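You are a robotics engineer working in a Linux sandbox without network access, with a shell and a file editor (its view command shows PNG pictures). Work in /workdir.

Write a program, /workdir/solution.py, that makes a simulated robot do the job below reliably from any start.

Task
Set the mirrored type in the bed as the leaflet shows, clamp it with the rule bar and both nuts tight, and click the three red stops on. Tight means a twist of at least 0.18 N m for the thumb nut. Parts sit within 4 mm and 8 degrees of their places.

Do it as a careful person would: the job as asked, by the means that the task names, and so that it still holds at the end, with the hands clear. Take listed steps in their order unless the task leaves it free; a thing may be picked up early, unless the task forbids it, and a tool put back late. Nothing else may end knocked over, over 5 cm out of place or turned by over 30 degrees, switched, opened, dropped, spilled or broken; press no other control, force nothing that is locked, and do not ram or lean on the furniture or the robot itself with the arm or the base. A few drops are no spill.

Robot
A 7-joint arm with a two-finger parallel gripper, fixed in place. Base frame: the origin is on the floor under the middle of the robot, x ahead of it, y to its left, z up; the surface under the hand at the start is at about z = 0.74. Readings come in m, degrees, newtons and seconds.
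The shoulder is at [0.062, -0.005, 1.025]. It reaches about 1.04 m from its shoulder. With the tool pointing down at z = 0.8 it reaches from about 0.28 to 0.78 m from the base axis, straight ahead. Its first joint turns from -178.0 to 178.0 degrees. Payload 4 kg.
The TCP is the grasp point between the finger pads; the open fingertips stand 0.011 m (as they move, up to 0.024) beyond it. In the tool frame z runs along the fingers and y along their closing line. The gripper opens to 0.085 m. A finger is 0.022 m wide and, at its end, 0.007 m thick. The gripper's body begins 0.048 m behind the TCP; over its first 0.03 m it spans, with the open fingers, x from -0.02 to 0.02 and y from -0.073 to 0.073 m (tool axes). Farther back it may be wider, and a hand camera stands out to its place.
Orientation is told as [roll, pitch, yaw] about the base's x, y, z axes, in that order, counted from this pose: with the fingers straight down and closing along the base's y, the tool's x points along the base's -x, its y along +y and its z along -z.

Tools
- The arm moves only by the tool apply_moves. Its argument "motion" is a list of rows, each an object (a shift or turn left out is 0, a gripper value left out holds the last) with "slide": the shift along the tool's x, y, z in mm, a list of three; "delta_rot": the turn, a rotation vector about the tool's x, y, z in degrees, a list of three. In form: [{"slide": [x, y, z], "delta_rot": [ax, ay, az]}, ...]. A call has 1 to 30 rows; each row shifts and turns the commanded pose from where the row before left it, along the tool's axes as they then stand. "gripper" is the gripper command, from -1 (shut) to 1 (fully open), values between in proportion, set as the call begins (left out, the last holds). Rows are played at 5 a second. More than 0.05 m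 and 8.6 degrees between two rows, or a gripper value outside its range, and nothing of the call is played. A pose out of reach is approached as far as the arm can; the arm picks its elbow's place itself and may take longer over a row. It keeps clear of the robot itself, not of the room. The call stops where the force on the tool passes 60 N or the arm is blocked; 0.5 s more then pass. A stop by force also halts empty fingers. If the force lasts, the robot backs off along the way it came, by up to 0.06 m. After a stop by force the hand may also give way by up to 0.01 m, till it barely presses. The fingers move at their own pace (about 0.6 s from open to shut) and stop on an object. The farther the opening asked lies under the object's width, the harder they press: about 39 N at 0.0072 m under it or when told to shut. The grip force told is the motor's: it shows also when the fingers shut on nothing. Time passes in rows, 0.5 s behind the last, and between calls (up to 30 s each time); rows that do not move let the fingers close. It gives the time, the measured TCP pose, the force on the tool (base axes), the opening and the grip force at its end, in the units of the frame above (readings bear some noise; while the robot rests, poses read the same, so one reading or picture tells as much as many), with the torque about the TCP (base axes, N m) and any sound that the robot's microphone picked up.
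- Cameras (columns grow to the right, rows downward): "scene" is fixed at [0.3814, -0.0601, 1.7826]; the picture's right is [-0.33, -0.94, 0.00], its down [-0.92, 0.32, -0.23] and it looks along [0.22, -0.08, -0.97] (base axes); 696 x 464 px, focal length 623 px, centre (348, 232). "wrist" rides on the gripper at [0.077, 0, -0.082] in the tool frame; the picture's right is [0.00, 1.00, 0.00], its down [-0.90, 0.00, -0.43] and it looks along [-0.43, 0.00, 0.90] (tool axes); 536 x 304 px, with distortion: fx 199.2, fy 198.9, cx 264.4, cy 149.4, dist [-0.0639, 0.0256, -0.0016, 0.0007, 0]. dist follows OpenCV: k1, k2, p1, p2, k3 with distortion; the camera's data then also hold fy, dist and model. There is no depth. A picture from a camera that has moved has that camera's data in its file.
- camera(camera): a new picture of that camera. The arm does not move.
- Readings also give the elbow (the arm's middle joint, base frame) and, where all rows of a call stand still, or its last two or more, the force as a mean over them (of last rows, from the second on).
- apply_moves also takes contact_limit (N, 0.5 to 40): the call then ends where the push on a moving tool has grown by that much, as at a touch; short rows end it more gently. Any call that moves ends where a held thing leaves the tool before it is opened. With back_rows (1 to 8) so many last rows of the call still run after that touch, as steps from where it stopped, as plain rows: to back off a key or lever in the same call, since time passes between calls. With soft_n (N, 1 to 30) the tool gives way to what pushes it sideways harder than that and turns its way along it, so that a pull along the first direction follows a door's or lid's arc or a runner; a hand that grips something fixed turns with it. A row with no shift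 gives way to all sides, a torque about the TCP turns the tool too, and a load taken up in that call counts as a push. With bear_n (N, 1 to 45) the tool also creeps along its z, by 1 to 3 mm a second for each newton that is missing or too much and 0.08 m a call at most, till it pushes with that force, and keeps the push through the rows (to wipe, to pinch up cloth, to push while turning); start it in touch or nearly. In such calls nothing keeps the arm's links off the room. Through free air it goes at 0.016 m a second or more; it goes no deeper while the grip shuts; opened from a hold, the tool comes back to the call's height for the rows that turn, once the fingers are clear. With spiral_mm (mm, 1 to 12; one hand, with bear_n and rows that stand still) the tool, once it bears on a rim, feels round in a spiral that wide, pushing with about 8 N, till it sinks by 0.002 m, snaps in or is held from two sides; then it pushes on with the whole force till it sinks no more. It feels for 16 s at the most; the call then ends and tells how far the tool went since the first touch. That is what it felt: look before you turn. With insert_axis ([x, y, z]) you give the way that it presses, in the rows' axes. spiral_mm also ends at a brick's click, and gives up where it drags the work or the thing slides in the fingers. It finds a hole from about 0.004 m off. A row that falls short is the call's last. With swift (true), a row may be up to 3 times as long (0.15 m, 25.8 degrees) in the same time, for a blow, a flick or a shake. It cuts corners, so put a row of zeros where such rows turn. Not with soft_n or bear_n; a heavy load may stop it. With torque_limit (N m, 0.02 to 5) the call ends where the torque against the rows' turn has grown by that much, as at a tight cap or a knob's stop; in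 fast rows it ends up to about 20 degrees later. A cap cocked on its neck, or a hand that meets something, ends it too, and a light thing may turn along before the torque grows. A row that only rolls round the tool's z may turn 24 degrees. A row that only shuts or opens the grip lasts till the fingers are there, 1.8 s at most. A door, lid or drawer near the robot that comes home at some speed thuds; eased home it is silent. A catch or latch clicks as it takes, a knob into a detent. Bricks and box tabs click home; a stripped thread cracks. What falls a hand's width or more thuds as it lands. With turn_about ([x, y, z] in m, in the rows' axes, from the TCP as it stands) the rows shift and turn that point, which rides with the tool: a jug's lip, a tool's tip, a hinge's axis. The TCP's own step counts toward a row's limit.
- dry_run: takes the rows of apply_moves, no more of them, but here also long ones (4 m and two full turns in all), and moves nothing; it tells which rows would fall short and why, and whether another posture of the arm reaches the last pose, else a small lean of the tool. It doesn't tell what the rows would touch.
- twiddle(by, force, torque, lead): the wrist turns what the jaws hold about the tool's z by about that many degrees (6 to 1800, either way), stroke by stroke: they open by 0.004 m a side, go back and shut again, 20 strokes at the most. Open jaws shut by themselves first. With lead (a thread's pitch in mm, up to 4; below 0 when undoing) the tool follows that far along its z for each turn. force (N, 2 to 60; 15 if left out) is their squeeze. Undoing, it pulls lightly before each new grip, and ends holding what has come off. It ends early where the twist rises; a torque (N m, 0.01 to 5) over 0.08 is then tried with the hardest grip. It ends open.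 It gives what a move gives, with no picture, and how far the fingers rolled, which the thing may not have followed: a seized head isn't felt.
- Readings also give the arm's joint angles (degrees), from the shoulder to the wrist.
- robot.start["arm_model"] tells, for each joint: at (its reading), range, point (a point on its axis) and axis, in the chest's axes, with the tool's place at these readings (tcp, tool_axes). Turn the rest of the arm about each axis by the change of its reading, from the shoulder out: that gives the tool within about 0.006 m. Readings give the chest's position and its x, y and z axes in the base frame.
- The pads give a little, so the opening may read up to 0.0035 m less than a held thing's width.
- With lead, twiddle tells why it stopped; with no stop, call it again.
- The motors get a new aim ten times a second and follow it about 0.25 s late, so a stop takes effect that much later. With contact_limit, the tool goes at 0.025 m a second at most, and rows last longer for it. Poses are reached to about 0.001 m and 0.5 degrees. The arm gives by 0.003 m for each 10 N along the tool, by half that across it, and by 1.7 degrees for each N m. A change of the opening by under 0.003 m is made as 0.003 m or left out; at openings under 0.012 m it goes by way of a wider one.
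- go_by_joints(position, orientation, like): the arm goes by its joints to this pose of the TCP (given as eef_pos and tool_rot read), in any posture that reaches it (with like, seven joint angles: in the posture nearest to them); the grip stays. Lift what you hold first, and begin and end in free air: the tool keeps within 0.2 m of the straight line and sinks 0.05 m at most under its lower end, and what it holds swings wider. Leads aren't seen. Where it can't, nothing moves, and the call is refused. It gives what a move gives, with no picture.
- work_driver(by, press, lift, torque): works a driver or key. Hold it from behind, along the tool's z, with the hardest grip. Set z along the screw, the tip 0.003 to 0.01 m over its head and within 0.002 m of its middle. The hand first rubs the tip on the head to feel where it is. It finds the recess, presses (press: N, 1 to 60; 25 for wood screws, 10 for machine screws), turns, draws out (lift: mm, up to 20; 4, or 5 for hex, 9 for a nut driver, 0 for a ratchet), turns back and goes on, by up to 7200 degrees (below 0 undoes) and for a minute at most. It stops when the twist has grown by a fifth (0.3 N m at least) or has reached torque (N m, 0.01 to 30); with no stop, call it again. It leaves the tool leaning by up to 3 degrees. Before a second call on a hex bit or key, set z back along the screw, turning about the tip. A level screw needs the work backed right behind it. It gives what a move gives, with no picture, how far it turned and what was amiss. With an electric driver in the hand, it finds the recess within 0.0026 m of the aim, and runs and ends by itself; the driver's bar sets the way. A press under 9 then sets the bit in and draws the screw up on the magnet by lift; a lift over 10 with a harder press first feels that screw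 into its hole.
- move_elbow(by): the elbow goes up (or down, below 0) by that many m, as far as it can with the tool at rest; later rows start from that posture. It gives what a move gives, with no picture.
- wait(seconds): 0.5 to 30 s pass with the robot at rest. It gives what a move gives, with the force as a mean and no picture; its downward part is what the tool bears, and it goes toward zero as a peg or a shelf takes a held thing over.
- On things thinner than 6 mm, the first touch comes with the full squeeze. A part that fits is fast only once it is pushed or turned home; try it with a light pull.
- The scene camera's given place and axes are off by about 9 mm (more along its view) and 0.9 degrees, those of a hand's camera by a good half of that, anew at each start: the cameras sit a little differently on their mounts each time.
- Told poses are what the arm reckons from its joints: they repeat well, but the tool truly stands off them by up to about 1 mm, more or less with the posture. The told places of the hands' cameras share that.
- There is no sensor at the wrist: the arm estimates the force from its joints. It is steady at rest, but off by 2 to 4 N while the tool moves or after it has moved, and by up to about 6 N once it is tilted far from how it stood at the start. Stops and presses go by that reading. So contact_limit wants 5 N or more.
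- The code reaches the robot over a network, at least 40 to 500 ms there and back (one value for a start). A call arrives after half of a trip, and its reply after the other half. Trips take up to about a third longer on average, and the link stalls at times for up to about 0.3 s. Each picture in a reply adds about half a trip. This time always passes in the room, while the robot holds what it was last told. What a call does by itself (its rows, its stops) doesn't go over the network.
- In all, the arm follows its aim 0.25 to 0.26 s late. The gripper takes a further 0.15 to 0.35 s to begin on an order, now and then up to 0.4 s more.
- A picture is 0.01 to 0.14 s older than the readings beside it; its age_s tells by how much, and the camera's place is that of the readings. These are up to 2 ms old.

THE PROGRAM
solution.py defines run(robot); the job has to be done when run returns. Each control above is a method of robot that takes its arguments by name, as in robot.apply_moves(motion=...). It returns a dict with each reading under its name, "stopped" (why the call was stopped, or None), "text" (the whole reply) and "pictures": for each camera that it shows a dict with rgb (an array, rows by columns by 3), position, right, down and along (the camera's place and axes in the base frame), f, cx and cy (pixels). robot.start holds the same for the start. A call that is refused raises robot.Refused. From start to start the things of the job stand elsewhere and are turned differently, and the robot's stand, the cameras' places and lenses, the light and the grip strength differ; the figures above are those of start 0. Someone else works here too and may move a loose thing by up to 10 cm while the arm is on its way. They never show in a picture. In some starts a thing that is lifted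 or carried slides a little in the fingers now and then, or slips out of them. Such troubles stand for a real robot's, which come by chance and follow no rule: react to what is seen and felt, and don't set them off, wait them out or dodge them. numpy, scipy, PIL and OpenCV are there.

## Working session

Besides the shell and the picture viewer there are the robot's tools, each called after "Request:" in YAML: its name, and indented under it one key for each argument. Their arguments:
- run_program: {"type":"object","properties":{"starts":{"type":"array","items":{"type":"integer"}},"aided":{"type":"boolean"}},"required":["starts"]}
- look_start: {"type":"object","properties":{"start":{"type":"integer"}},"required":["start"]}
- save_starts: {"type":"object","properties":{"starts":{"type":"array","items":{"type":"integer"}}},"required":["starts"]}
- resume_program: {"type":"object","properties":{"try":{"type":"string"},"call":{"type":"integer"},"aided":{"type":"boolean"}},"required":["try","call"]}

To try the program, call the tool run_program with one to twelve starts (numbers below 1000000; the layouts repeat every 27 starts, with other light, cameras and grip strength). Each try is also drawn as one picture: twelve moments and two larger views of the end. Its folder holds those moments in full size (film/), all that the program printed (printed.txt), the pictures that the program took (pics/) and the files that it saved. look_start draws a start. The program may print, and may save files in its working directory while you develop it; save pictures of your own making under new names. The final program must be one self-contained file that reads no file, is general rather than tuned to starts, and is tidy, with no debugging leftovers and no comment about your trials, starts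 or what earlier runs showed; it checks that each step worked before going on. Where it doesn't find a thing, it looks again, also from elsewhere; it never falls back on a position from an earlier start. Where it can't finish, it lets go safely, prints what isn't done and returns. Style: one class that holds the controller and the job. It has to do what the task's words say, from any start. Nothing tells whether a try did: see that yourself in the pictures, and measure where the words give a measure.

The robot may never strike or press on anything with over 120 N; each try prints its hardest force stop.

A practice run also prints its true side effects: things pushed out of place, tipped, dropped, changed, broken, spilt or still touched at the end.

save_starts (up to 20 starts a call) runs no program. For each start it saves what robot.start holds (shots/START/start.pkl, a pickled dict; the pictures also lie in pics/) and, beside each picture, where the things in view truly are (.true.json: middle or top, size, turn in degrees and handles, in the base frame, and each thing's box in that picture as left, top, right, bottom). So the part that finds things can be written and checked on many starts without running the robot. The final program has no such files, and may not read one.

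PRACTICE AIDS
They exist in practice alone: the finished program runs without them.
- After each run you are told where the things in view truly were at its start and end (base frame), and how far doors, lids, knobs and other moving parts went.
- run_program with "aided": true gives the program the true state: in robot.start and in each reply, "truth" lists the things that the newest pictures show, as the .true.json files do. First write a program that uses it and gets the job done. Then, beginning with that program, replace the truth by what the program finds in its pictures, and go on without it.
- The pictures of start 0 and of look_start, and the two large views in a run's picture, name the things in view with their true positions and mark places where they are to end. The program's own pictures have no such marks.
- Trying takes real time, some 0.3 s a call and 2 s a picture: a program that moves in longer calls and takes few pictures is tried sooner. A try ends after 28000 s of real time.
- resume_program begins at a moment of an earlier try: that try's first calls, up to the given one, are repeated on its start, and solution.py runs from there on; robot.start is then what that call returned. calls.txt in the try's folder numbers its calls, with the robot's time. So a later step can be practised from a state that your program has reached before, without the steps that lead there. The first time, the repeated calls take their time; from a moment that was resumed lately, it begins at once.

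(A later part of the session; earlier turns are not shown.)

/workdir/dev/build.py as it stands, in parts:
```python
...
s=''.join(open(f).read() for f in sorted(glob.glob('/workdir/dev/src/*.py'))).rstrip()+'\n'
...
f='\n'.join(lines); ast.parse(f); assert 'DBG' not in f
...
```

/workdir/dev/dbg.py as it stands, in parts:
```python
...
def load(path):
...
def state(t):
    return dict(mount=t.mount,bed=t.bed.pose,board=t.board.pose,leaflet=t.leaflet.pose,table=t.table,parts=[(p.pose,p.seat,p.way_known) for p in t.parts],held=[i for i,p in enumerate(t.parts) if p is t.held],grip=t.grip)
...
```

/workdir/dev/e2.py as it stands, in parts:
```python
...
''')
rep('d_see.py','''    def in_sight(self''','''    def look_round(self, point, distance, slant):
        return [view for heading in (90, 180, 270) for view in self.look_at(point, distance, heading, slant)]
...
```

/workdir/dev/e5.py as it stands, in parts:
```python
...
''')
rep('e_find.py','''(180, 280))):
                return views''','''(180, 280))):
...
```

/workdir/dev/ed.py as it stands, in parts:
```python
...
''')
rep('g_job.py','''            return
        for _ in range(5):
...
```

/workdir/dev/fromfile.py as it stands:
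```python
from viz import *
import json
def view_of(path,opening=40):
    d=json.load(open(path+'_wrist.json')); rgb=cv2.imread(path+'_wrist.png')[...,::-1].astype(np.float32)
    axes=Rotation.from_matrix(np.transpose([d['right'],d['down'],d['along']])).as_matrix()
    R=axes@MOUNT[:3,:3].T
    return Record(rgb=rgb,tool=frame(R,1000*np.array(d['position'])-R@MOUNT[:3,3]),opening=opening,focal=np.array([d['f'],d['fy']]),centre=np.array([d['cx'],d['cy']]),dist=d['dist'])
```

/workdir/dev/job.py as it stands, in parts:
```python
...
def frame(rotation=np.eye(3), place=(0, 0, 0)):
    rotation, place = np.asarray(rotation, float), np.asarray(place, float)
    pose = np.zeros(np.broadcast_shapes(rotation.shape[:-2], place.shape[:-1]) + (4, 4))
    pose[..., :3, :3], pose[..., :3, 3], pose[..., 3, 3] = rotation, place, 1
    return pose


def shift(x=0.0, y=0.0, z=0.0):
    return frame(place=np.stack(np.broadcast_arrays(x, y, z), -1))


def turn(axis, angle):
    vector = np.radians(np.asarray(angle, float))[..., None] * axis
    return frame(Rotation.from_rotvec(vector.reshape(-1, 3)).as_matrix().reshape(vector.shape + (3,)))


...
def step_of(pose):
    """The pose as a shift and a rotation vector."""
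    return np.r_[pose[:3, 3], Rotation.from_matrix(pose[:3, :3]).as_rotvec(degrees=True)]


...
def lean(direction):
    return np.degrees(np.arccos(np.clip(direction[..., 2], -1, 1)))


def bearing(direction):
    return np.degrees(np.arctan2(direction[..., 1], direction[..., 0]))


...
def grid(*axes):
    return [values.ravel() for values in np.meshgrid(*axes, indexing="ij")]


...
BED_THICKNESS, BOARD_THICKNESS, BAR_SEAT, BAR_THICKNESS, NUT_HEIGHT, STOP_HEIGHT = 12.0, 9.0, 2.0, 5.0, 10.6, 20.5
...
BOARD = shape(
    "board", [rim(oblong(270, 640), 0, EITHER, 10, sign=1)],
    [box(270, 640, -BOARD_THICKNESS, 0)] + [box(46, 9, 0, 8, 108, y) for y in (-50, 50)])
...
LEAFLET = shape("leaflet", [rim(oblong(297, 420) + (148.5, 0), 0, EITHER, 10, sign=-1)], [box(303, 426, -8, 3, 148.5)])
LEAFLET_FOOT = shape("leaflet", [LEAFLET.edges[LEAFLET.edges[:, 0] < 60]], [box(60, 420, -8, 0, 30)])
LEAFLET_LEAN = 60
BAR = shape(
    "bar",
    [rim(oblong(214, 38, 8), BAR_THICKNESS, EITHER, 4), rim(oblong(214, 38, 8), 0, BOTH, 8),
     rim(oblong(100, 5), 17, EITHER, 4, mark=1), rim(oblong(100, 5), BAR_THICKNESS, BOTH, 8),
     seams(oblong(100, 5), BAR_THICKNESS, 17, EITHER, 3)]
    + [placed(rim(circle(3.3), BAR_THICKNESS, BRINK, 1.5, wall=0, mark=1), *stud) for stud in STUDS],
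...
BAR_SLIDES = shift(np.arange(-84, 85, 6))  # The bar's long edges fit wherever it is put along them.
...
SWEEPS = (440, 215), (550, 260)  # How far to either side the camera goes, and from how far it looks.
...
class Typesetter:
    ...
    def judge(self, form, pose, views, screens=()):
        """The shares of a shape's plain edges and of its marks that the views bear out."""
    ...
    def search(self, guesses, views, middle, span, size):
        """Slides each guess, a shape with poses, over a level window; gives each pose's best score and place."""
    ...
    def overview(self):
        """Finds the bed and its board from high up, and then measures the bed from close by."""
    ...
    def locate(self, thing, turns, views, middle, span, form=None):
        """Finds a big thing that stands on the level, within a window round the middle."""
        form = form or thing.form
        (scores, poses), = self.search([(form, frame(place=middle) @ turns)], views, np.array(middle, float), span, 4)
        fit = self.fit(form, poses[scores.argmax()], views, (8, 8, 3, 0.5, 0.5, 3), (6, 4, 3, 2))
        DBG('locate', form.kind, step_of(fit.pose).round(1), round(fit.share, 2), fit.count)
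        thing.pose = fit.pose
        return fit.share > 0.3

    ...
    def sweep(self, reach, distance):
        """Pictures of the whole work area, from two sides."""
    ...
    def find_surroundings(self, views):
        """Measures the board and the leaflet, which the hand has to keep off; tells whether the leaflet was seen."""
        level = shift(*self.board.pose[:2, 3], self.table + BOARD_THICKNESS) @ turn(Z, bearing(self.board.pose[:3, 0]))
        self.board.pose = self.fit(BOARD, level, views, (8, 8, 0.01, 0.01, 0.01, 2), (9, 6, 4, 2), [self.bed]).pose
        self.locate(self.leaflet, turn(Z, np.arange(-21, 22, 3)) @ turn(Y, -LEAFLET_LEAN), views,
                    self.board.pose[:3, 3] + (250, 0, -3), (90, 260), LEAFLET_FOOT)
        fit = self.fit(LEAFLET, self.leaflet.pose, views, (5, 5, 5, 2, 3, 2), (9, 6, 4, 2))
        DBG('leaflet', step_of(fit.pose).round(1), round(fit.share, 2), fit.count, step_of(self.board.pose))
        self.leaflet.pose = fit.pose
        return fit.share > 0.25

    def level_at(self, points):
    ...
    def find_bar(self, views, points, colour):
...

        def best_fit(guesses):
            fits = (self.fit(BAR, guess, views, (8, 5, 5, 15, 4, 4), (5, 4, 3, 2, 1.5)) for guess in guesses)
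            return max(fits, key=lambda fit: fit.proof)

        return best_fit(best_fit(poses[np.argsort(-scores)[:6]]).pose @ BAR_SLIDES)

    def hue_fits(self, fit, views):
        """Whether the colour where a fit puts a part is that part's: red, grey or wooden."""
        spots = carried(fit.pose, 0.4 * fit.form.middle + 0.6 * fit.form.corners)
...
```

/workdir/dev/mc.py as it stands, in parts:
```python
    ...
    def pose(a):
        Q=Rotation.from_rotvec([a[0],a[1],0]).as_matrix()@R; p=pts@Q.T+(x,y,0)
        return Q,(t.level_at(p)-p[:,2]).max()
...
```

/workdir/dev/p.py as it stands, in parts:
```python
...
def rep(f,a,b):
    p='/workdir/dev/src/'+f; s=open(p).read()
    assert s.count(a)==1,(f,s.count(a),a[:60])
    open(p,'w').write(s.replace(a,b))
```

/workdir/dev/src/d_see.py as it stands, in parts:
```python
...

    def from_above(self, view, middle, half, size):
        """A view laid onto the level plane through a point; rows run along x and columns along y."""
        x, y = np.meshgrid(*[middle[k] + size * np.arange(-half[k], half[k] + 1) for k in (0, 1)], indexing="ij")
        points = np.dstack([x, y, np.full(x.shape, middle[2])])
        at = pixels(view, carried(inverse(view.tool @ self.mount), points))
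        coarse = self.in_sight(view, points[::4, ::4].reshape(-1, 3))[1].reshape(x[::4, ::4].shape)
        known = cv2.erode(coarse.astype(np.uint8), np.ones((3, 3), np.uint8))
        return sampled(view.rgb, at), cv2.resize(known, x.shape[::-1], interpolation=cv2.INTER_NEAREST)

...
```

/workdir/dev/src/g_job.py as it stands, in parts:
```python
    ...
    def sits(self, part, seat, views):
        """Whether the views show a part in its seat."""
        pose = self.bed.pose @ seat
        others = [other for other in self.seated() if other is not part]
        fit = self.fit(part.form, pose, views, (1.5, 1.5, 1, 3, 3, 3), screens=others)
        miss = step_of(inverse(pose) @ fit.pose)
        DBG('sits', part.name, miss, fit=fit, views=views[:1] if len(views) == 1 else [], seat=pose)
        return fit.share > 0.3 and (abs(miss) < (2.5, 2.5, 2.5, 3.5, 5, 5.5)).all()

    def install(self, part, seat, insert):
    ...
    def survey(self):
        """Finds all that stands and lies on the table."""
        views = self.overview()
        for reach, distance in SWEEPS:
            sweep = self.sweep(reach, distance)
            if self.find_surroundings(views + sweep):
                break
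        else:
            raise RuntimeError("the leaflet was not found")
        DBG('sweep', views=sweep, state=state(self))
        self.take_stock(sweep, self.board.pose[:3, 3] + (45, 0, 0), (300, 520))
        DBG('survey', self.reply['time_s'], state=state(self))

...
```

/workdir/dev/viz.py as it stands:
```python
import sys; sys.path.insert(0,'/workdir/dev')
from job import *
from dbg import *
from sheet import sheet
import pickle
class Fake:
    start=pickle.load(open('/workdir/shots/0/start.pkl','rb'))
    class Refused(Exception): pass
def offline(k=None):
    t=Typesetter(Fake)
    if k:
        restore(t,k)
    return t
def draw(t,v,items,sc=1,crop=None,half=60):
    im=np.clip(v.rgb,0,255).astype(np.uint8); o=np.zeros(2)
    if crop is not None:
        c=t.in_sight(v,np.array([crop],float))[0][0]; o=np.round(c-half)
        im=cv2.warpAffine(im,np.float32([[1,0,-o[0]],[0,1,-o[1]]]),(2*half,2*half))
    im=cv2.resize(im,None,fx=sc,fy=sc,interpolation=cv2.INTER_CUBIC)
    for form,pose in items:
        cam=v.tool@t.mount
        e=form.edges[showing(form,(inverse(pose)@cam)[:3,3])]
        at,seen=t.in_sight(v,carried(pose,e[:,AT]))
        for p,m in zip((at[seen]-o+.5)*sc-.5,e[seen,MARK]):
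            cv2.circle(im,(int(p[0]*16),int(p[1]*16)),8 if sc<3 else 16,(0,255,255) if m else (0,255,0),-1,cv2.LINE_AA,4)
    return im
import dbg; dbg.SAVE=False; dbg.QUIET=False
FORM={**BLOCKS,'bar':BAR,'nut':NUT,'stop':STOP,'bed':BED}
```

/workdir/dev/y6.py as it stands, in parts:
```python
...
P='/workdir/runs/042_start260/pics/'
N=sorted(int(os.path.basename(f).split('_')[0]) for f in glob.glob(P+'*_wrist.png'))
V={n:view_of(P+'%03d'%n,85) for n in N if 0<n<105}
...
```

View /workdir/dev/a.png

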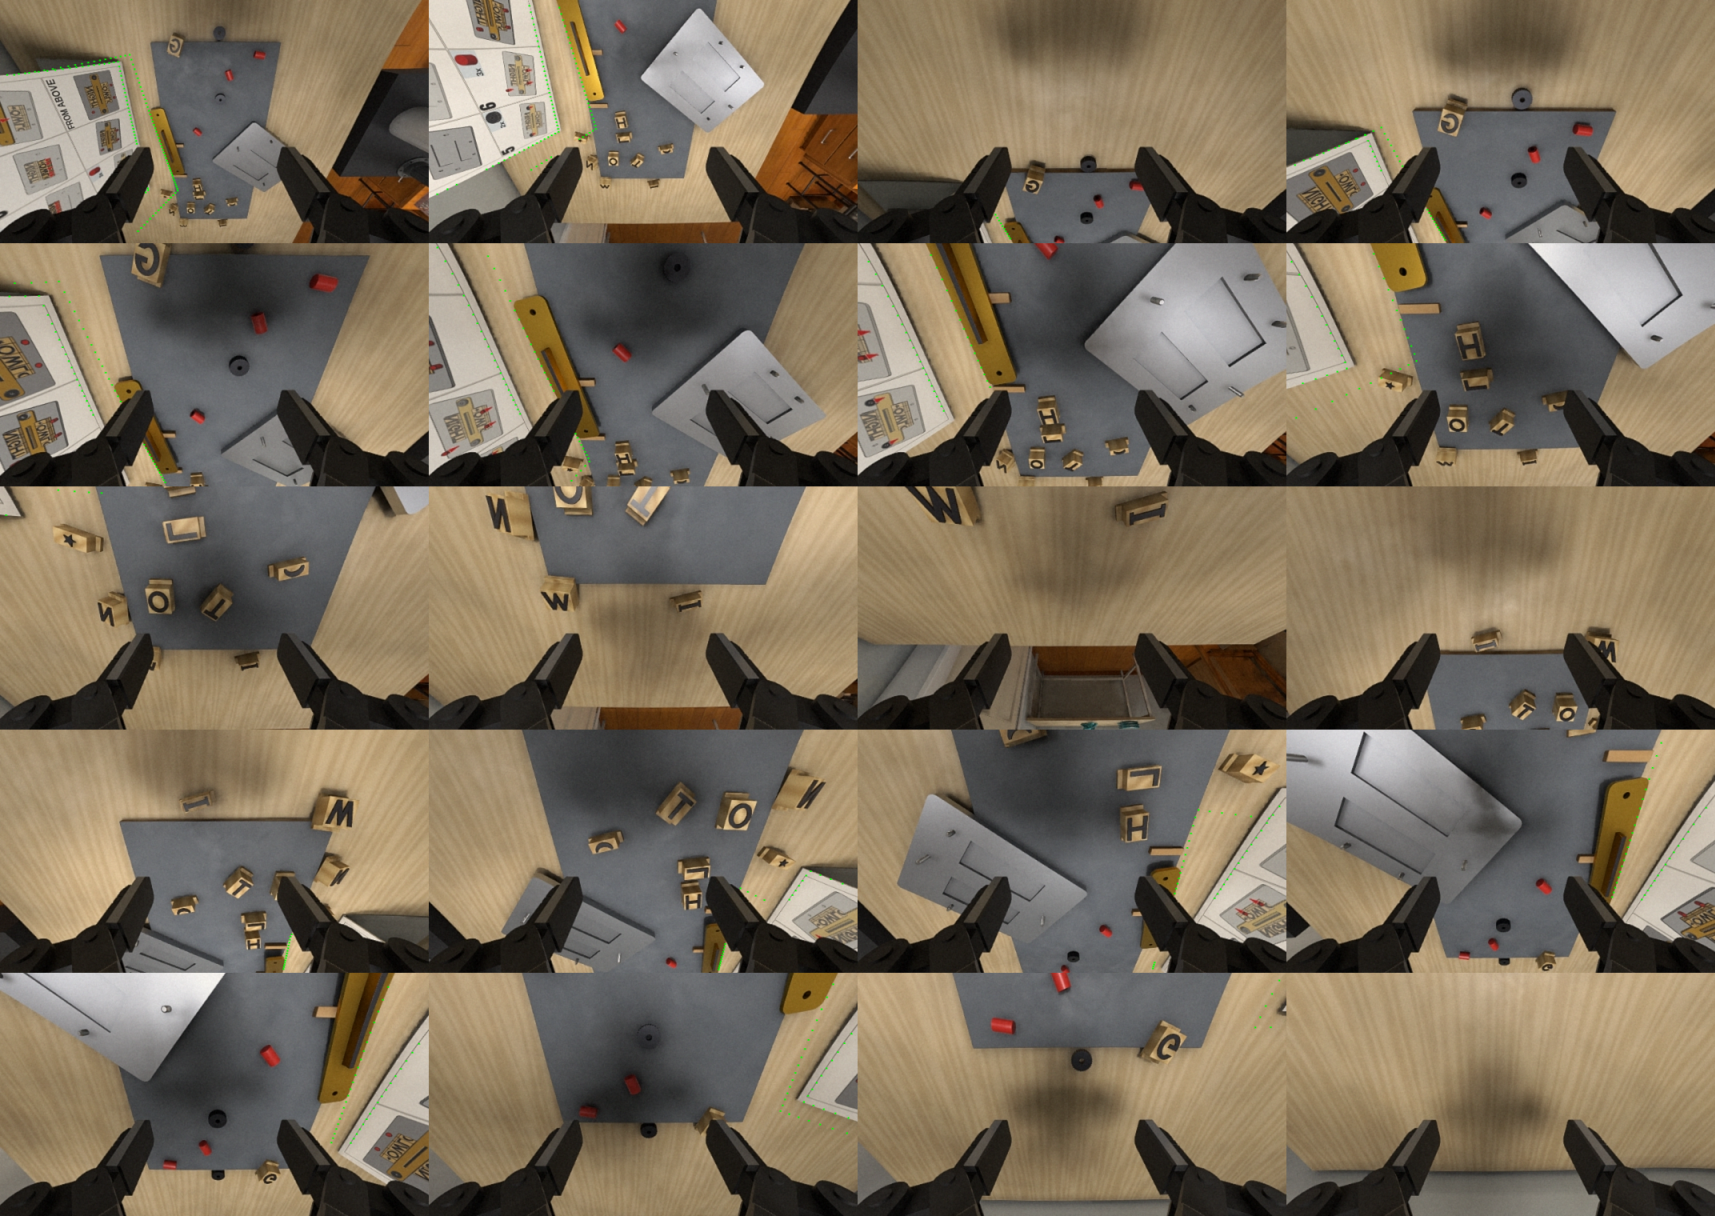

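```bash
cd /workdir/dev; cat p.py; cat build.py; ls ../runs/042_start260; ls -d ../runs/0{33,35,36,37,40,42}_* | wc -l; cat > leaf.py <<'EOF'
# replays the survey's pictures of past runs and lists leaflet candidates
from fromfile import *
import glob,os,viz,time
dbg.QUIET=True
for R in sys.argv[1:]:
    P=R+'/pics/'
    N=sorted(int(os.path.basename(f).split('_')[0]) for f in glob.glob(P+'*_wrist.png'))[1:28]
    V=[view_of(P+'%03d'%n,85) for n in N]
    t=offline(); it=iter(V); t.look_at=lambda *a,**k: [next(it)]
    try:
        views=t.overview(); sweep=t.sweep(*SWEEPS[0])
    except Exception as e:
        print(R,'ERR',repr(e)); continue
    views=views+sweep
    st=state(t)
    pickle.dump((st,N),open('/workdir/dev/leaf/%s.pkl'%os.path.basename(R),'wb'))
    t0=time.time(); ok=t.find_surroundings(views); f=t.judge(LEAFLET,t.leaflet.pose,views)
    print(os.path.basename(R),int(R.split('start')[1])%27,ok,t.leaflet.pose[:3,3].round(),round(bearing(t.leaflet.pose[:3,1])-90,1),round(lean(t.leaflet.pose[:3,2]),1),'share %.2f proof %.1f'%(f.share,f.proof),t.board.pose[:2,3].round(),'%.1fs'%(time.time()-t0),flush=True)
EOF
mkdir -p leaf; export OMP_NUM_THREADS=1; (python leaf.py ../runs/0{33,35,36}_* > l1.txt 2>&1 &  python leaf.py ../runs/0{37,40,42}_* > l2.txt 2>&1; wait); cat l1.txt l2.txt | sort -k2,2n
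```

```text
import sys
def rep(f,a,b):
    p='/workdir/dev/src/'+f; s=open(p).read()
    assert s.count(a)==1,(f,s.count(a),a[:60])
    open(p,'w').write(s.replace(a,b))
import glob,ast,sys
s=''.join(open(f).read() for f in sorted(glob.glob('/workdir/dev/src/*.py'))).rstrip()+'\n'
open('/workdir/dev/job.py','w').write(s.replace('X, Y, Z = np.eye(3)','from dbg import DBG, state\nX, Y, Z = np.eye(3)',1))
drop=set()
for n in ast.walk(ast.parse(s)):
    if isinstance(n,ast.Expr) and isinstance(n.value,ast.Call) and getattr(n.value.func,'id','')=='DBG':
        drop|=set(range(n.lineno-1,n.end_lineno))
lines=[l for i,l in enumerate(s.split('\n')) if i not in drop and 'fit.hue =' not in l]
f='\n'.join(lines); ast.parse(f); assert 'DBG' not in f
open('/workdir/dev/final.py','w').write(f)
for i,l in enumerate(lines):
    if len(l)>120: print('long',i+1,len(l),l.strip()[:150])
if 'final' in sys.argv: open('/workdir/solution.py','w').write(f)
if 'dev' in sys.argv: open('/workdir/solution.py','w').write("import sys; sys.path.insert(0,'/workdir/dev')\nfrom job import *\n")
calls.txt
film
film.png
pics
printed.txt
solution.py
68
035_start216 0 True [ 804. -161.  746.] -6.2 60.0 share 0.92 proof 11.9 [594. -74.] 6.2s
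037_start243 0 True [ 804. -162.  745.] -6.3 59.9 share 0.83 proof 10.4 [594. -74.] 6.5s
035_start217 1 True [819.  91. 745.] -2.8 59.2 share 0.89 proof 10.8 [594. 124.] 6.2s
037_start244 1 True [818.  93. 746.] -2.6 59.5 share 0.85 proof 11.2 [593. 124.] 6.6s
035_start218 2 True [860.  76. 747.] -3.8 59.3 share 0.86 proof 10.8 [643. 126.] 6.3s
040_start245 2 True [861.  78. 745.] -3.7 60.4 share 0.85 proof 10.6 [642. 126.] 6.4s
035_start219 3 True [814. 128. 746.] 3.5 59.7 share 0.91 proof 11.0 [592. 125.] 6.3s
040_start246 3 True [815. 131. 746.] 3.7 60.1 share 0.87 proof 11.2 [593. 125.] 6.4s
035_start220 4 True [800.  42. 745.] -3.5 60.1 share 0.82 proof 10.3 [591.  25.] 6.2s
040_start247 4 True [801.  40. 744.] -3.6 59.9 share 0.89 proof 11.8 [591.  25.] 6.3s
035_start221 5 True [867. 162. 746.] 4.4 60.4 share 0.66 proof 6.9 [641. 173.] 6.2s
040_start248 5 True [869. 162. 745.] 4.7 59.8 share 0.86 proof 11.2 [642. 174.] 6.4s
042_start248 5 True [870. 161. 744.] 4.8 60.0 share 0.87 proof 11.6 [642. 174.] 6.3s
035_start222 6 True [826. -98. 746.] 1.6 59.1 share 0.81 proof 9.9 [593.  26.] 6.3s
040_start249 6 True [827. -98. 744.] 1.9 59.4 share 0.81 proof 9.5 [593.  25.] 6.3s
035_start223 7 True [883.   7. 746.] -0.8 60.5 share 0.88 proof 10.5 [644.  25.] 6.2s
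040_start250 7 True [881.   6. 747.] -0.7 59.8 share 0.90 proof 11.6 [642.  26.] 6.4s
035_start224 8 True [819.  26. 746.] -0.1 60.1 share 0.88 proof 11.6 [594.  26.] 6.3s
040_start251 8 True [818.  24. 746.] 0.0 59.6 share 0.86 proof 10.8 [593.  24.] 6.4s
036_start225 9 True [833. 275. 745.] 0.1 59.9 share 0.86 proof 11.0 [593. 174.] 6.3s
040_start252 9 True [833. 277. 747.] 0.1 58.9 share 0.86 proof 9.6 [594. 174.] 6.3s
036_start226 10 True [848. -30. 746.] 0.2 59.8 share 0.90 proof 11.1 [642. -25.] 6.2s
040_start253 10 True [847. -27. 746.] 0.2 59.9 share 0.87 proof 11.3 [642. -24.] 6.2s
036_start227 11 True [802. 116. 745.] 2.8 60.4 share 0.91 proof 11.6 [593.  75.] 6.3s
040_start254 11 True [802. 115. 745.] 2.8 59.5 share 0.84 proof 10.4 [593.  74.] 6.3s
033_start201 12 True [808. 191. 746.] -0.4 59.9 share 0.88 proof 11.2 [592. 124.] 6.3s
036_start228 12 True [810. 190. 745.] -0.5 60.3 share 0.91 proof 12.7 [594. 124.] 6.4s
040_start255 12 True [810. 193. 744.] -0.3 60.3 share 0.85 proof 11.1 [594. 125.] 6.3s
033_start202 13 True [815.  25. 746.] -2.1 60.2 share 0.89 proof 12.0 [594.  24.] 6.4s
036_start229 13 True [813.  28. 746.] -2.1 60.0 share 0.83 proof 10.2 [592.  26.] 6.4s
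040_start256 13 True [814.  27. 745.] -2.1 60.2 share 0.89 proof 11.5 [592.  26.] 6.3s
033_start203 14 True [831. 201. 746.] -0.7 59.7 share 0.87 proof 11.0 [593. 175.] 6.4s
036_start230 14 True [831. 203. 747.] -0.6 59.8 share 0.83 proof 9.6 [593. 176.] 6.3s
042_start257 14 True [830. 204. 748.] -0.3 60.3 share 0.84 proof 9.6 [593. 176.] 6.4s
033_start204 15 True [798.  94. 746.] 2.4 60.1 share 0.91 proof 12.2 [593. 126.] 6.6s
036_start231 15 True [797.  91. 745.] 2.4 59.2 share 0.78 proof 9.9 [593. 125.] 6.3s
042_start258 15 True [798.  92. 745.] 2.4 60.0 share 0.77 proof 9.7 [592. 126.] 6.4s
033_start205 16 True [800.  36. 745.] -2.2 60.2 share 0.90 proof 11.9 [593.  76.] 6.5s
036_start232 16 True [800.  35. 745.] -2.2 60.4 share 0.91 proof 12.3 [593.  75.] 6.2s
042_start259 16 True [801.  34. 745.] -2.3 60.0 share 0.90 proof 11.9 [594.  75.] 6.4s
033_start206 17 True [807.  51. 747.] -2.2 60.0 share 0.86 proof 11.2 [593. 125.] 6.4s
036_start233 17 True [807.  54. 746.] -2.1 60.6 share 0.88 proof 11.2 [592. 125.] 6.2s
042_start260 17 True [744.  35. 760.] 8.5 54.4 share 0.44 proof 3.9 [593. 124.] 6.3s
033_start207 18 True [799.  50. 745.] -7.5 60.2 share 0.94 proof 12.6 [592. 126.] 6.6s
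036_start234 18 True [801.  47. 745.] -7.7 59.9 share 0.90 proof 11.8 [594. 124.] 6.2s
042_start261 18 True [800.  48. 746.] -7.3 59.5 share 0.83 proof 10.7 [593. 125.] 6.3s
033_start208 19 True [804. 102. 747.] 1.4 59.0 share 0.89 proof 11.5 [593.  75.] 6.6s
036_start235 19 True [805. 101. 745.] 1.4 59.2 share 0.85 proof 11.3 [593.  75.] 6.2s
042_start262 19 True [805. 101. 747.] 1.3 59.3 share 0.71 proof 8.6 [594.  75.] 6.5s
033_start209 20 True [818.  25. 746.] 0.0 59.9 share 0.90 proof 11.6 [593.  25.] 6.5s
036_start236 20 True [819.  27. 746.] 0.0 60.3 share 0.91 proof 11.7 [593.  26.] 6.1s
042_start263 20 True [819.  26. 746.] 0.1 59.9 share 0.86 proof 11.5 [594.  26.] 6.5s
033_start210 21 True [ 880. -125.  746.] 0.8 60.0 share 0.82 proof 9.7 [ 643. -125.] 6.3s
037_start237 21 True [ 879. -126.  748.] 0.5 57.3 share 0.87 proof 9.7 [ 644. -125.] 6.4s
042_start264 21 True [ 882. -126.  747.] 0.5 59.6 share 0.89 proof 9.7 [ 637. -124.] 6.4s
033_start211 22 True [821. 190. 744.] -0.2 59.3 share 0.82 proof 10.7 [592. 225.] 6.3s
037_start238 22 True [822. 190. 747.] -0.1 59.5 share 0.86 proof 10.7 [594. 226.] 6.4s
042_start265 22 True [821. 192. 744.] 0.1 60.3 share 0.90 proof 12.0 [592. 227.] 6.2s
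033_start212 23 True [934.  55. 743.] -0.1 61.0 share 0.83 proof 9.8 [693.  25.] 6.2s
037_start239 23 True [931.  54. 746.] -0.4 60.1 share 0.89 proof 11.0 [694.  24.] 6.3s
042_start266 23 True [930.  53. 746.] -0.5 59.6 share 0.84 proof 10.5 [693.  25.] 6.2s
035_start213 24 True [809. -91. 746.] 1.2 59.3 share 0.84 proof 10.5 [594. -75.] 6.3s
037_start240 24 True [807. -93. 746.] 1.1 60.5 share 0.86 proof 10.9 [592. -75.] 6.7s
042_start267 24 True [807. -93. 747.] 1.1 59.4 share 0.82 proof 10.3 [593. -76.] 6.2s
035_start214 25 True [810. 341. 745.] -0.6 60.1 share 0.89 proof 11.6 [594. 226.] 6.2s
037_start241 25 True [808. 341. 747.] -0.6 60.3 share 0.87 proof 11.2 [593. 226.] 6.4s
035_start215 26 True [871. 127. 747.] -0.5 59.9 share 0.89 proof 11.2 [644.  75.] 6.3s
037_start242 26 True [873. 125. 744.] -0.6 59.7 share 0.76 proof 9.0 [644.  76.] 6.4s
```

```bash
cd /workdir/dev; python - <<'EOF'
from p import rep
rep('e_find.py','''        fit = self.fit(form, poses[scores.argmax()], views, (8, 8, 3, 0.5, 0.5, 3), (6, 4, 3, 2))
''','''        fits = [self.fit(form, pose, views, (8, 8, 3, 0.5, 0.5, 3), (6, 4, 3, 2)) for pose in poses[np.argsort(-scores)[:6]]]
        fit = max(fits, key=lambda fit: fit.proof)
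''')
EOF
python build.py; cat > leaf2.py <<'EOF'
from fromfile import *
import glob,os,viz,time
dbg.QUIET=True
for R in sys.argv[1:]:
    st,N=pickle.load(open('/workdir/dev/leaf/%s.pkl'%os.path.basename(R),'rb'))
    V=[view_of(R+'/pics/%03d'%n,85) for n in N]; views=V[:2]+V[9:]
    t=offline(st); print(R,'overview board',step_of(t.board.pose).round(1))
    t.find_surroundings(views); print(' board',step_of(t.board.pose).round(1), round(t.judge(BOARD,t.board.pose,views,[t.bed]).share,2))
    for dx in (-8,-4,4,8):
        level = shift(*t.board.pose[:2, 3]+(dx,0), t.table + BOARD_THICKNESS) @ turn(Z, bearing(t.board.pose[:3, 0]))
        f=t.fit(BOARD, level, views, (8, 8, 0.01, 0.01, 0.01, 2), (9, 6, 4, 2), [t.bed]); print('  ',dx,step_of(f.pose).round(1),round(f.share,2))
    middle=t.board.pose[:3, 3] + (250, 0, -3)
    turns=turn(Z, np.arange(-21, 22, 3)) @ turn(Y, -LEAFLET_LEAN)
    (scores, poses), = t.search([(LEAFLET_FOOT, frame(place=middle) @ turns)], views, middle, (90,260), 4)
    for k in np.argsort(-scores)[:6]:
        f=t.fit(LEAFLET_FOOT,poses[k],views, (8, 8, 3, 0.5, 0.5, 3), (6, 4, 3, 2))
        g=t.fit(LEAFLET, f.pose, views, (5, 5, 5, 2, 3, 2), (9, 6, 4, 2))
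        print('   %.2f'%scores[k],f.pose[:3,3].round(),'%.2f %.1f'%(f.share,f.proof),g.pose[:3,3].round(),'%.2f %.1f'%(g.share,g.proof))
EOF
OMP_NUM_THREADS=1 python leaf2.py ../runs/042_start26{0,4,2} ../runs/035_start221 ../runs/037_start242
```

```text
long 778 125 fits = [self.fit(form, pose, views, (8, 8, 3, 0.5, 0.5, 3), (6, 4, 3, 2)) for pose in poses[np.argsort(-scores)[:6]]]
../runs/042_start260 overview board [594.2 110.6 754.2  -0.4   0.1  -0.2]
 board [593.3 124.3 749.8   0.    0.    0. ] 0.58
   -8 [593.2 124.4 749.8   0.    0.    0. ] 0.58
   -4 [593.2 124.4 749.8   0.    0.    0. ] 0.58
   4 [593.2 124.4 749.8   0.    0.    0. ] 0.58
   8 [593.2 124.4 749.8   0.    0.    0. ] 0.58
   3.62 [745.  33. 758.] 0.43 3.5 [744.  35. 760.] 0.44 3.9
   3.57 [808.  52. 746.] 0.91 10.8 [808.  52. 746.] 0.91 11.5
   3.35 [746.  28. 758.] 0.44 3.7 [744.  33. 760.] 0.43 3.6
   2.41 [748. -11. 750.] 0.18 -1.3 [739.  -8. 758.] 0.21 -0.6
   2.14 [806.  48. 752.] 0.31 1.1 [808.  52. 746.] 0.91 11.5
   2.07 [759. -16. 750.] 0.27 0.5 [753. -14. 756.] 0.45 4.0
../runs/042_start264 overview board [ 633.5 -129.   739.4    2.7    0.5   -1.1]
 board [ 636.8 -124.3  749.6   -0.    -0.    -1.8] 0.23
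   -8 [ 632.1 -124.3  749.6    0.     0.    -2.8] 0.22
   -4 [ 635.9 -124.1  749.6   -0.    -0.    -2. ] 0.23
   4 [ 645.  -124.9  749.6    0.     0.    -0. ] 0.61
   8 [ 645.  -124.9  749.6    0.     0.    -0. ] 0.61
   3.58 [ 882. -126.  747.] 0.88 9.3 [ 882. -126.  747.] 0.89 9.7
   2.57 [ 792. -103.  749.] 0.20 -0.7 [789. -98. 752.] 0.20 -0.7
   2.40 [790. -42. 748.] 0.25 0.1 [781. -42. 757.] 0.25 0.2
   2.31 [ 788. -227.  757.] 0.25 0.2 [ 788. -228.  757.] 0.27 0.5
   2.23 [ 787. -237.  760.] 0.38 2.3 [ 784. -236.  762.] 0.29 0.8
   1.79 [ 805. -128.  748.] 0.14 -1.8 [ 805. -133.  748.] 0.15 -1.7
../runs/042_start262 overview board [594.7  74.1 751.5  -0.3   0.1   0.1]
 board [594.1  74.5 749.8  -0.   -0.    0. ] 0.57
   -8 [594.1  74.5 749.8  -0.   -0.    0. ] 0.57
   -4 [594.1  74.5 749.8  -0.   -0.    0. ] 0.57
   4 [594.1  74.5 749.8  -0.   -0.    0. ] 0.57
   8 [594.1  74.5 749.8  -0.   -0.    0. ] 0.57
   3.68 [805. 101. 747.] 0.70 8.0 [805. 101. 747.] 0.71 8.6
   3.20 [768. -17. 750.] 0.39 2.7 [768. -17. 750.] 0.37 2.4
   3.13 [805. 101. 747.] 0.69 7.9 [805. 101. 747.] 0.71 8.6
   3.12 [752. -13. 748.] 0.19 -1.1 [752. -13. 751.] 0.19 -1.1
   2.60 [749. 193. 750.] 0.21 -0.7 [748. 191. 752.] 0.20 -0.8
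   2.53 [759. -12. 745.] 0.16 -1.5 [755. -12. 747.] 0.19 -1.1
../runs/035_start221 overview board [632.8 162.2 754.   -0.4   0.3   0.3]
 board [641.  173.2 749.8  -0.    0.   -0. ] 0.44
   -8 [641.1 173.3 749.8  -0.    0.   -0. ] 0.44
   -4 [641.1 173.3 749.8  -0.    0.   -0. ] 0.44
   4 [641.1 173.3 749.8  -0.    0.   -0. ] 0.44
   8 [641.1 173.3 749.8  -0.    0.   -0. ] 0.44
   2.64 [867. 162. 747.] 0.65 6.5 [867. 162. 746.] 0.66 6.9
   2.60 [867. 162. 747.] 0.65 6.5 [867. 162. 746.] 0.66 6.9
   1.94 [796.  11. 750.] 0.13 -2.0 [789.   9. 753.] 0.15 -1.9
   1.77 [800. 333. 746.] 0.13 -2.1 [798. 327. 748.] 0.13 -2.1
   1.43 [794. 182. 750.] 0.14 -2.0 [784. 186. 756.] 0.17 -1.4
   1.27 [796.  53. 749.] 0.14 -1.9 [790.  55. 753.] 0.14 -2.1
../runs/037_start242 overview board [644.9  70.9 751.7  -0.4   0.1  -0.4]
 board [644.   75.6 748.7   0.    0.   -0.2] 0.5
   -8 [644.   75.6 748.7   0.    0.   -0.2] 0.5
   -4 [644.   75.6 748.7   0.    0.   -0.2] 0.5
   4 [644.   75.6 748.7   0.    0.   -0.2] 0.5
   8 [644.   75.6 748.7   0.    0.   -0.2] 0.5
   3.86 [873. 125. 744.] 0.75 8.5 [873. 125. 744.] 0.76 9.0
   2.87 [800. 117. 750.] 0.20 -0.9 [801. 117. 751.] 0.21 -0.7
   2.75 [801. 158. 746.] 0.22 -0.4 [799. 157. 749.] 0.21 -0.7
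   2.63 [818. 116. 746.] 0.34 1.9 [818. 115. 746.] 0.35 2.0
   2.57 [823. 152. 741.] 0.34 1.8 [822. 151. 741.] 0.33 1.7
   2.57 [803. -25. 743.] 0.22 -0.4 [803. -25. 743.] 0.21 -0.7
```

```bash
cd /workdir/dev; python - <<'EOF'
from p import rep
rep('e_find.py','''        fits = [self.fit(form, pose, views, (8, 8, 3, 0.5, 0.5, 3), (6, 4, 3, 2)) for pose in poses[np.argsort(-scores)[:6]]]
        fit = max(fits, key=lambda fit: fit.proof)
''','''        fit = self.best_fit(form, poses[np.argsort(-scores)[:6]], views, (8, 8, 3, 0.5, 0.5, 3), (6, 4, 3, 2))
''')
rep('d_see.py','''    def from_above(self,''','''    def best_fit(self, form, guesses, views, *options):
        return max((self.fit(form, guess, views, *options) for guess in guesses), key=lambda fit: fit.proof)

    def from_above(self,''')
rep('e_find.py','''

        def best_fit(guesses):
            fits = (self.fit(BAR, guess, views, (8, 5, 5, 15, 4, 4), (5, 4, 3, 2, 1.5)) for guess in guesses)
            return max(fits, key=lambda fit: fit.proof)

        return best_fit(best_fit(poses[np.argsort(-scores)[:6]]).pose @ BAR_SLIDES)
''','''
        options = (8, 5, 5, 15, 4, 4), (5, 4, 3, 2, 1.5)
        fit = self.best_fit(BAR, poses[np.argsort(-scores)[:6]], views, *options)
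        return self.best_fit(BAR, fit.pose @ BAR_SLIDES, views, *options)
''')
rep('e_find.py','''        """Measures the board and the leaflet, which the hand has to keep off; tells whether the leaflet was seen."""
''','''        """Measures the board and the leaflet, which the hand has to keep off; gives how well the leaflet fits."""
''')
rep('e_find.py','''        self.board.pose = self.fit(BOARD, level, views, (8, 8, 0.01, 0.01, 0.01, 2), (9, 6, 4, 2), [self.bed]).pose
''','''        guesses = shift(*grid((-9, 0, 9), (-12, 0, 12))) @ level
        give = (8, 8, 0.01, 0.01, 0.01, 2)
        self.board.pose = self.best_fit(BOARD, guesses, views, give, (9, 6, 4, 2), [self.bed]).pose
''')
rep('e_find.py','''        return fit.share > 0.25
''','''        return fit.share
''')
rep('g_job.py','''            if self.find_surroundings(views + sweep):
                break
        else:
            raise RuntimeError("the leaflet was not found")
''','''            share = self.find_surroundings(views + sweep)
            if share > 0.55:
                break
        if share < 0.25:
            raise RuntimeError("the leaflet was not found")
''')
EOF
python build.py; python lint.py; export OMP_NUM_THREADS=1; sed -i 's/ok,t.leaflet.pose/round(ok,2),t.leaflet.pose/; s/t.board.pose\[:2,3\].round(),/t.board.pose[:2,3].round(),round(bearing(t.board.pose[:3,0]),1),t.bed.pose[:3,3].round(1),round(bearing(t.bed.pose[:3,0]),1),/' leaf.py; (python leaf.py ../runs/0{33,35,36}_* > l3.txt 2>&1 &  python leaf.py ../runs/0{37,40,42}_* > l4.txt 2>&1; wait); cat l3.txt l4.txt | sort -k2,2n | sed 's/share.*proof//; s/  */ /g; s/_start/ /'
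```

```text
unused fn run
unused method __init__
unused field None
1664 lines
035 216 0 0.92 [ 804. -161. 746.] -6.2 60.0 11.9 [594. -74.] -0.0 [553.5 -74.2 761.5] -90.0 8.5s
037 243 0 0.83 [ 804. -162. 745.] -6.3 59.9 10.4 [594. -74.] -0.1 [553.8 -74.3 761.4] -90.4 8.3s
035 217 1 0.89 [819. 91. 745.] -2.8 59.2 10.8 [594. 124.] -0.0 [553.6 124.4 760.9] -90.0 8.4s
037 244 1 0.85 [818. 93. 746.] -2.6 59.5 11.2 [593. 124.] 0.1 [552.7 124.4 761.5] -89.7 8.2s
035 218 2 0.86 [860. 76. 747.] -3.8 59.4 10.8 [643. 126.] 0.0 [603.1 125.6 761.7] -89.9 8.3s
040 245 2 0.85 [861. 78. 745.] -3.7 60.4 10.6 [642. 126.] 0.0 [602.6 126.1 760.5] -89.7 8.1s
035 219 3 0.91 [814. 128. 746.] 3.5 59.7 11.0 [592. 125.] 0.0 [483.2 118.4 762. ] 8.2 8.0s
040 246 3 0.88 [815. 131. 746.] 3.7 60.1 11.2 [593. 125.] 0.2 [484.5 118.8 762.1] 8.6 8.2s
035 220 4 0.82 [800. 42. 745.] -3.5 60.1 10.3 [591. 25.] 0.1 [559.9 39. 761.3] 100.1 8.3s
040 247 4 0.89 [801. 40. 744.] -3.6 59.9 11.8 [591. 25.] 0.1 [560.7 38.8 760.8] 99.8 8.0s
035 221 5 0.66 [867. 162. 746.] 4.4 60.4 6.9 [641. 173.] -0.0 [579.6 184.5 761.8] 161.4 8.5s
040 248 5 0.86 [869. 162. 745.] 4.7 59.8 11.2 [642. 174.] 0.1 [580.4 185.4 761.7] 161.2 8.3s
042 248 5 0.87 [870. 161. 744.] 4.8 60.0 11.6 [642. 174.] 0.1 [580.5 185.4 761.3] 160.9 8.5s
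035 222 6 0.81 [826. -98. 746.] 1.6 59.2 9.9 [593. 26.] 0.0 [461.5 27.9 761.5] -114.3 9.0s
040 249 6 0.81 [827. -98. 744.] 1.9 59.4 9.5 [593. 25.] 0.1 [461.1 26.9 760.6] -113.9 8.2s
035 223 7 0.88 [883. 7. 746.] -0.8 60.5 10.5 [644. 25.] 0.1 [560.9 31.1 761.6] 168.0 8.6s
040 250 7 0.9 [881. 6. 747.] -0.7 59.8 11.6 [642. 26.] 0.0 [559.3 31.6 762.9] 167.6 8.3s
035 224 8 0.88 [819. 26. 746.] -0.1 60.1 11.6 [594. 26.] -0.0 [553.9 25.8 761.7] -90.1 8.4s
040 251 8 0.86 [818. 24. 746.] 0.0 59.6 10.8 [593. 24.] 0.0 [553.1 24.4 760.7] -90.1 8.6s
036 225 9 0.86 [833. 275. 745.] 0.1 59.9 11.0 [593. 174.] -0.0 [508.3 157.8 761.5] -172.4 8.1s
040 252 9 0.86 [833. 277. 747.] 0.1 58.9 9.6 [594. 174.] 0.0 [509.5 158.2 761.8] -172.0 8.5s
036 226 10 0.9 [848. -30. 746.] 0.2 59.8 11.1 [642. -25.] -0.1 [533.3 -48.4 761.7] 1.0 7.7s
040 253 10 0.87 [847. -27. 746.] 0.2 59.9 11.3 [642. -24.] 0.1 [533.3 -47.6 761.9] 1.4 8.4s
036 227 11 0.91 [802. 116. 745.] 2.8 60.4 11.6 [593. 75.] 0.1 [481.7 78. 760.8] 24.9 8.0s
040 254 11 0.84 [802. 115. 745.] 2.8 59.5 10.4 [593. 74.] 0.1 [482.7 77.4 761.3] 24.8 8.2s
033 201 12 0.88 [808. 191. 746.] -0.4 59.9 11.2 [592. 124.] 0.1 [552.3 124.4 762. ] -89.8 8.2s
036 228 12 0.91 [810. 190. 745.] -0.5 60.3 12.7 [594. 124.] -0.0 [554.2 124.2 761.5] -90.0 8.3s
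040 255 12 0.85 [810. 193. 744.] -0.3 60.3 11.1 [594. 125.] 0.0 [554.1 125.4 760.5] -89.7 8.1s
033 202 13 0.89 [815. 25. 746.] -2.1 60.2 12.0 [594. 24.] 0.1 [487.1 9.4 761.7] 82.7 8.4s
036 229 13 0.83 [813. 28. 746.] -2.1 60.0 10.2 [592. 26.] 0.1 [485.1 11.1 762. ] 82.9 8.2s
040 256 13 0.89 [814. 27. 745.] -2.1 60.2 11.5 [592. 26.] 0.1 [485.7 11.3 761.5] 82.7 8.4s
033 203 14 0.87 [831. 201. 746.] -0.7 59.7 11.0 [593. 175.] 0.1 [491.7 133.7 762.3] 177.4 8.1s
036 230 14 0.83 [831. 203. 747.] -0.6 59.8 9.6 [593. 176.] 0.2 [492.3 134.8 762.3] 177.7 8.2s
042 257 14 0.84 [830. 204. 748.] -0.3 60.3 9.6 [593. 176.] 0.1 [491.8 135.2 762.3] 177.9 8.6s
033 204 15 0.91 [798. 94. 746.] 2.4 60.1 12.2 [593. 126.] 0.1 [517.5 113.5 761.7] -15.8 8.0s
036 231 15 0.78 [797. 91. 745.] 2.4 59.2 9.8 [593. 125.] 0.0 [516.8 112.6 760.8] -16.2 8.1s
042 258 15 0.77 [798. 92. 745.] 2.4 60.0 9.7 [592. 126.] -0.1 [516.1 113.9 761.9] -16.4 8.8s
033 205 16 0.9 [800. 36. 745.] -2.2 60.2 11.9 [593. 76.] 0.1 [512.2 126. 761.4] 178.7 8.3s
036 232 16 0.91 [800. 35. 745.] -2.2 60.4 12.3 [593. 75.] 0.1 [511.5 125.3 761.1] 178.7 8.3s
042 259 16 0.9 [801. 34. 745.] -2.3 60.0 11.9 [594. 75.] -0.0 [513. 124.7 761. ] 178.5 8.4s
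033 206 17 0.86 [807. 51. 747.] -2.2 60.0 11.2 [593. 125.] -0.0 [458.8 124. 762.1] -39.3 8.1s
036 233 17 0.88 [807. 54. 746.] -2.1 60.6 11.2 [592. 125.] 0.1 [458.1 124.1 762. ] -38.8 8.3s
042 260 17 0.91 [808. 52. 746.] -2.2 60.4 11.5 [593. 124.] 0.0 [459.1 123.5 761.8] -39.0 8.3s
033 207 18 0.94 [799. 50. 745.] -7.5 60.2 12.6 [592. 126.] 0.0 [539.8 115.8 761.6] 83.6 8.1s
036 234 18 0.9 [801. 47. 745.] -7.7 59.9 11.8 [594. 124.] -0.1 [541.9 114.4 761. ] 83.4 8.2s
042 261 18 0.83 [800. 48. 746.] -7.3 59.5 10.7 [593. 125.] 0.0 [541.6 114.7 761.2] 83.6 7.9s
033 208 19 0.89 [804. 102. 747.] 1.4 59.0 11.5 [593. 75.] 0.0 [552.7 75.5 761.9] -89.9 8.2s
036 235 19 0.85 [805. 101. 745.] 1.4 59.2 11.3 [593. 75.] -0.0 [553.1 75.4 760.7] -90.0 8.0s
042 262 19 0.71 [805. 101. 747.] 1.3 59.3 8.6 [594. 75.] 0.0 [553.8 74.7 761.8] -89.8 8.1s
033 209 20 0.9 [818. 25. 746.] 0.0 59.9 11.5 [593. 25.] 0.0 [552.6 24.8 761.7] -90.0 8.4s
036 236 20 0.91 [819. 27. 746.] 0.0 60.3 11.7 [593. 26.] 0.0 [553. 26.2 762.2] -89.9 7.8s
042 263 20 0.86 [819. 26. 746.] 0.1 59.9 11.5 [594. 26.] 0.1 [553.8 25.7 762.1] -90.0 8.2s
033 210 21 0.82 [ 880. -125. 746.] 0.8 60.0 9.7 [ 643. -124.] 0.0 [ 602.6 -124.4 762. ] -89.9 8.0s
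037 237 21 0.87 [ 879. -126. 748.] 0.5 57.3 9.7 [ 644. -125.] -0.1 [ 603.8 -125. 761.8] -90.2 8.2s
042 264 21 0.89 [ 882. -126. 747.] 0.5 59.6 9.7 [ 645. -125.] -0.0 [ 604.8 -124.8 761.6] -90.1 8.2s
033 211 22 0.82 [821. 190. 744.] -0.2 59.3 10.7 [592. 225.] 0.1 [552.8 225. 760.7] -89.8 8.2s
037 238 22 0.86 [822. 190. 747.] -0.1 59.5 10.7 [594. 226.] 0.0 [553.9 225.5 761.9] -90.0 8.5s
042 265 22 0.89 [821. 192. 744.] 0.1 60.3 12.0 [592. 227.] 0.1 [552.3 226.7 761.4] -89.8 8.4s
033 212 23 0.83 [934. 55. 743.] -0.1 61.0 9.8 [693. 25.] -0.0 [570.5 -28.6 761.8] -85.9 8.2s
037 239 23 0.89 [931. 54. 746.] -0.4 60.1 11.0 [694. 24.] -0.0 [571.1 -29. 761.6] -85.9 8.2s
042 266 23 0.84 [930. 53. 746.] -0.5 59.6 10.5 [693. 25.] -0.1 [570.3 -27.8 761.7] -86.3 8.2s
035 213 24 0.84 [809. -91. 746.] 1.2 59.3 10.5 [594. -75.] 0.1 [554.2 -74.8 761.2] -89.8 8.1s
037 240 24 0.86 [807. -93. 746.] 1.1 60.5 10.9 [592. -75.] -0.0 [551.7 -75.2 762.8] -90.3 8.0s
042 267 24 0.82 [807. -93. 747.] 1.1 59.4 10.3 [593. -76.] -0.0 [553.2 -75.9 761.8] -90.1 8.3s
035 214 25 0.9 [810. 341. 745.] -0.6 60.1 11.6 [594. 226.] 0.0 [484.9 201. 761.3] 15.7 8.3s
037 241 25 0.87 [808. 341. 747.] -0.6 60.3 11.2 [593. 226.] 0.0 [483.7 201.2 762.1] 15.7 8.5s
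035 215 26 0.89 [871. 127. 747.] -0.5 59.9 11.2 [644. 75.] 0.0 [603.7 75.1 761.7] -89.8 8.3s
037 242 26 0.76 [873. 125. 744.] -0.6 59.7 9.0 [644. 76.] -0.2 [603.8 75.5 760.7] -90.4 8.3s
```

```bash
cd /workdir/dev; python build.py final; cp final.py final_043.py; cmp final.py ../solution.py && wc -l ../solution.py
```

```text
1663 ../solution.py
```

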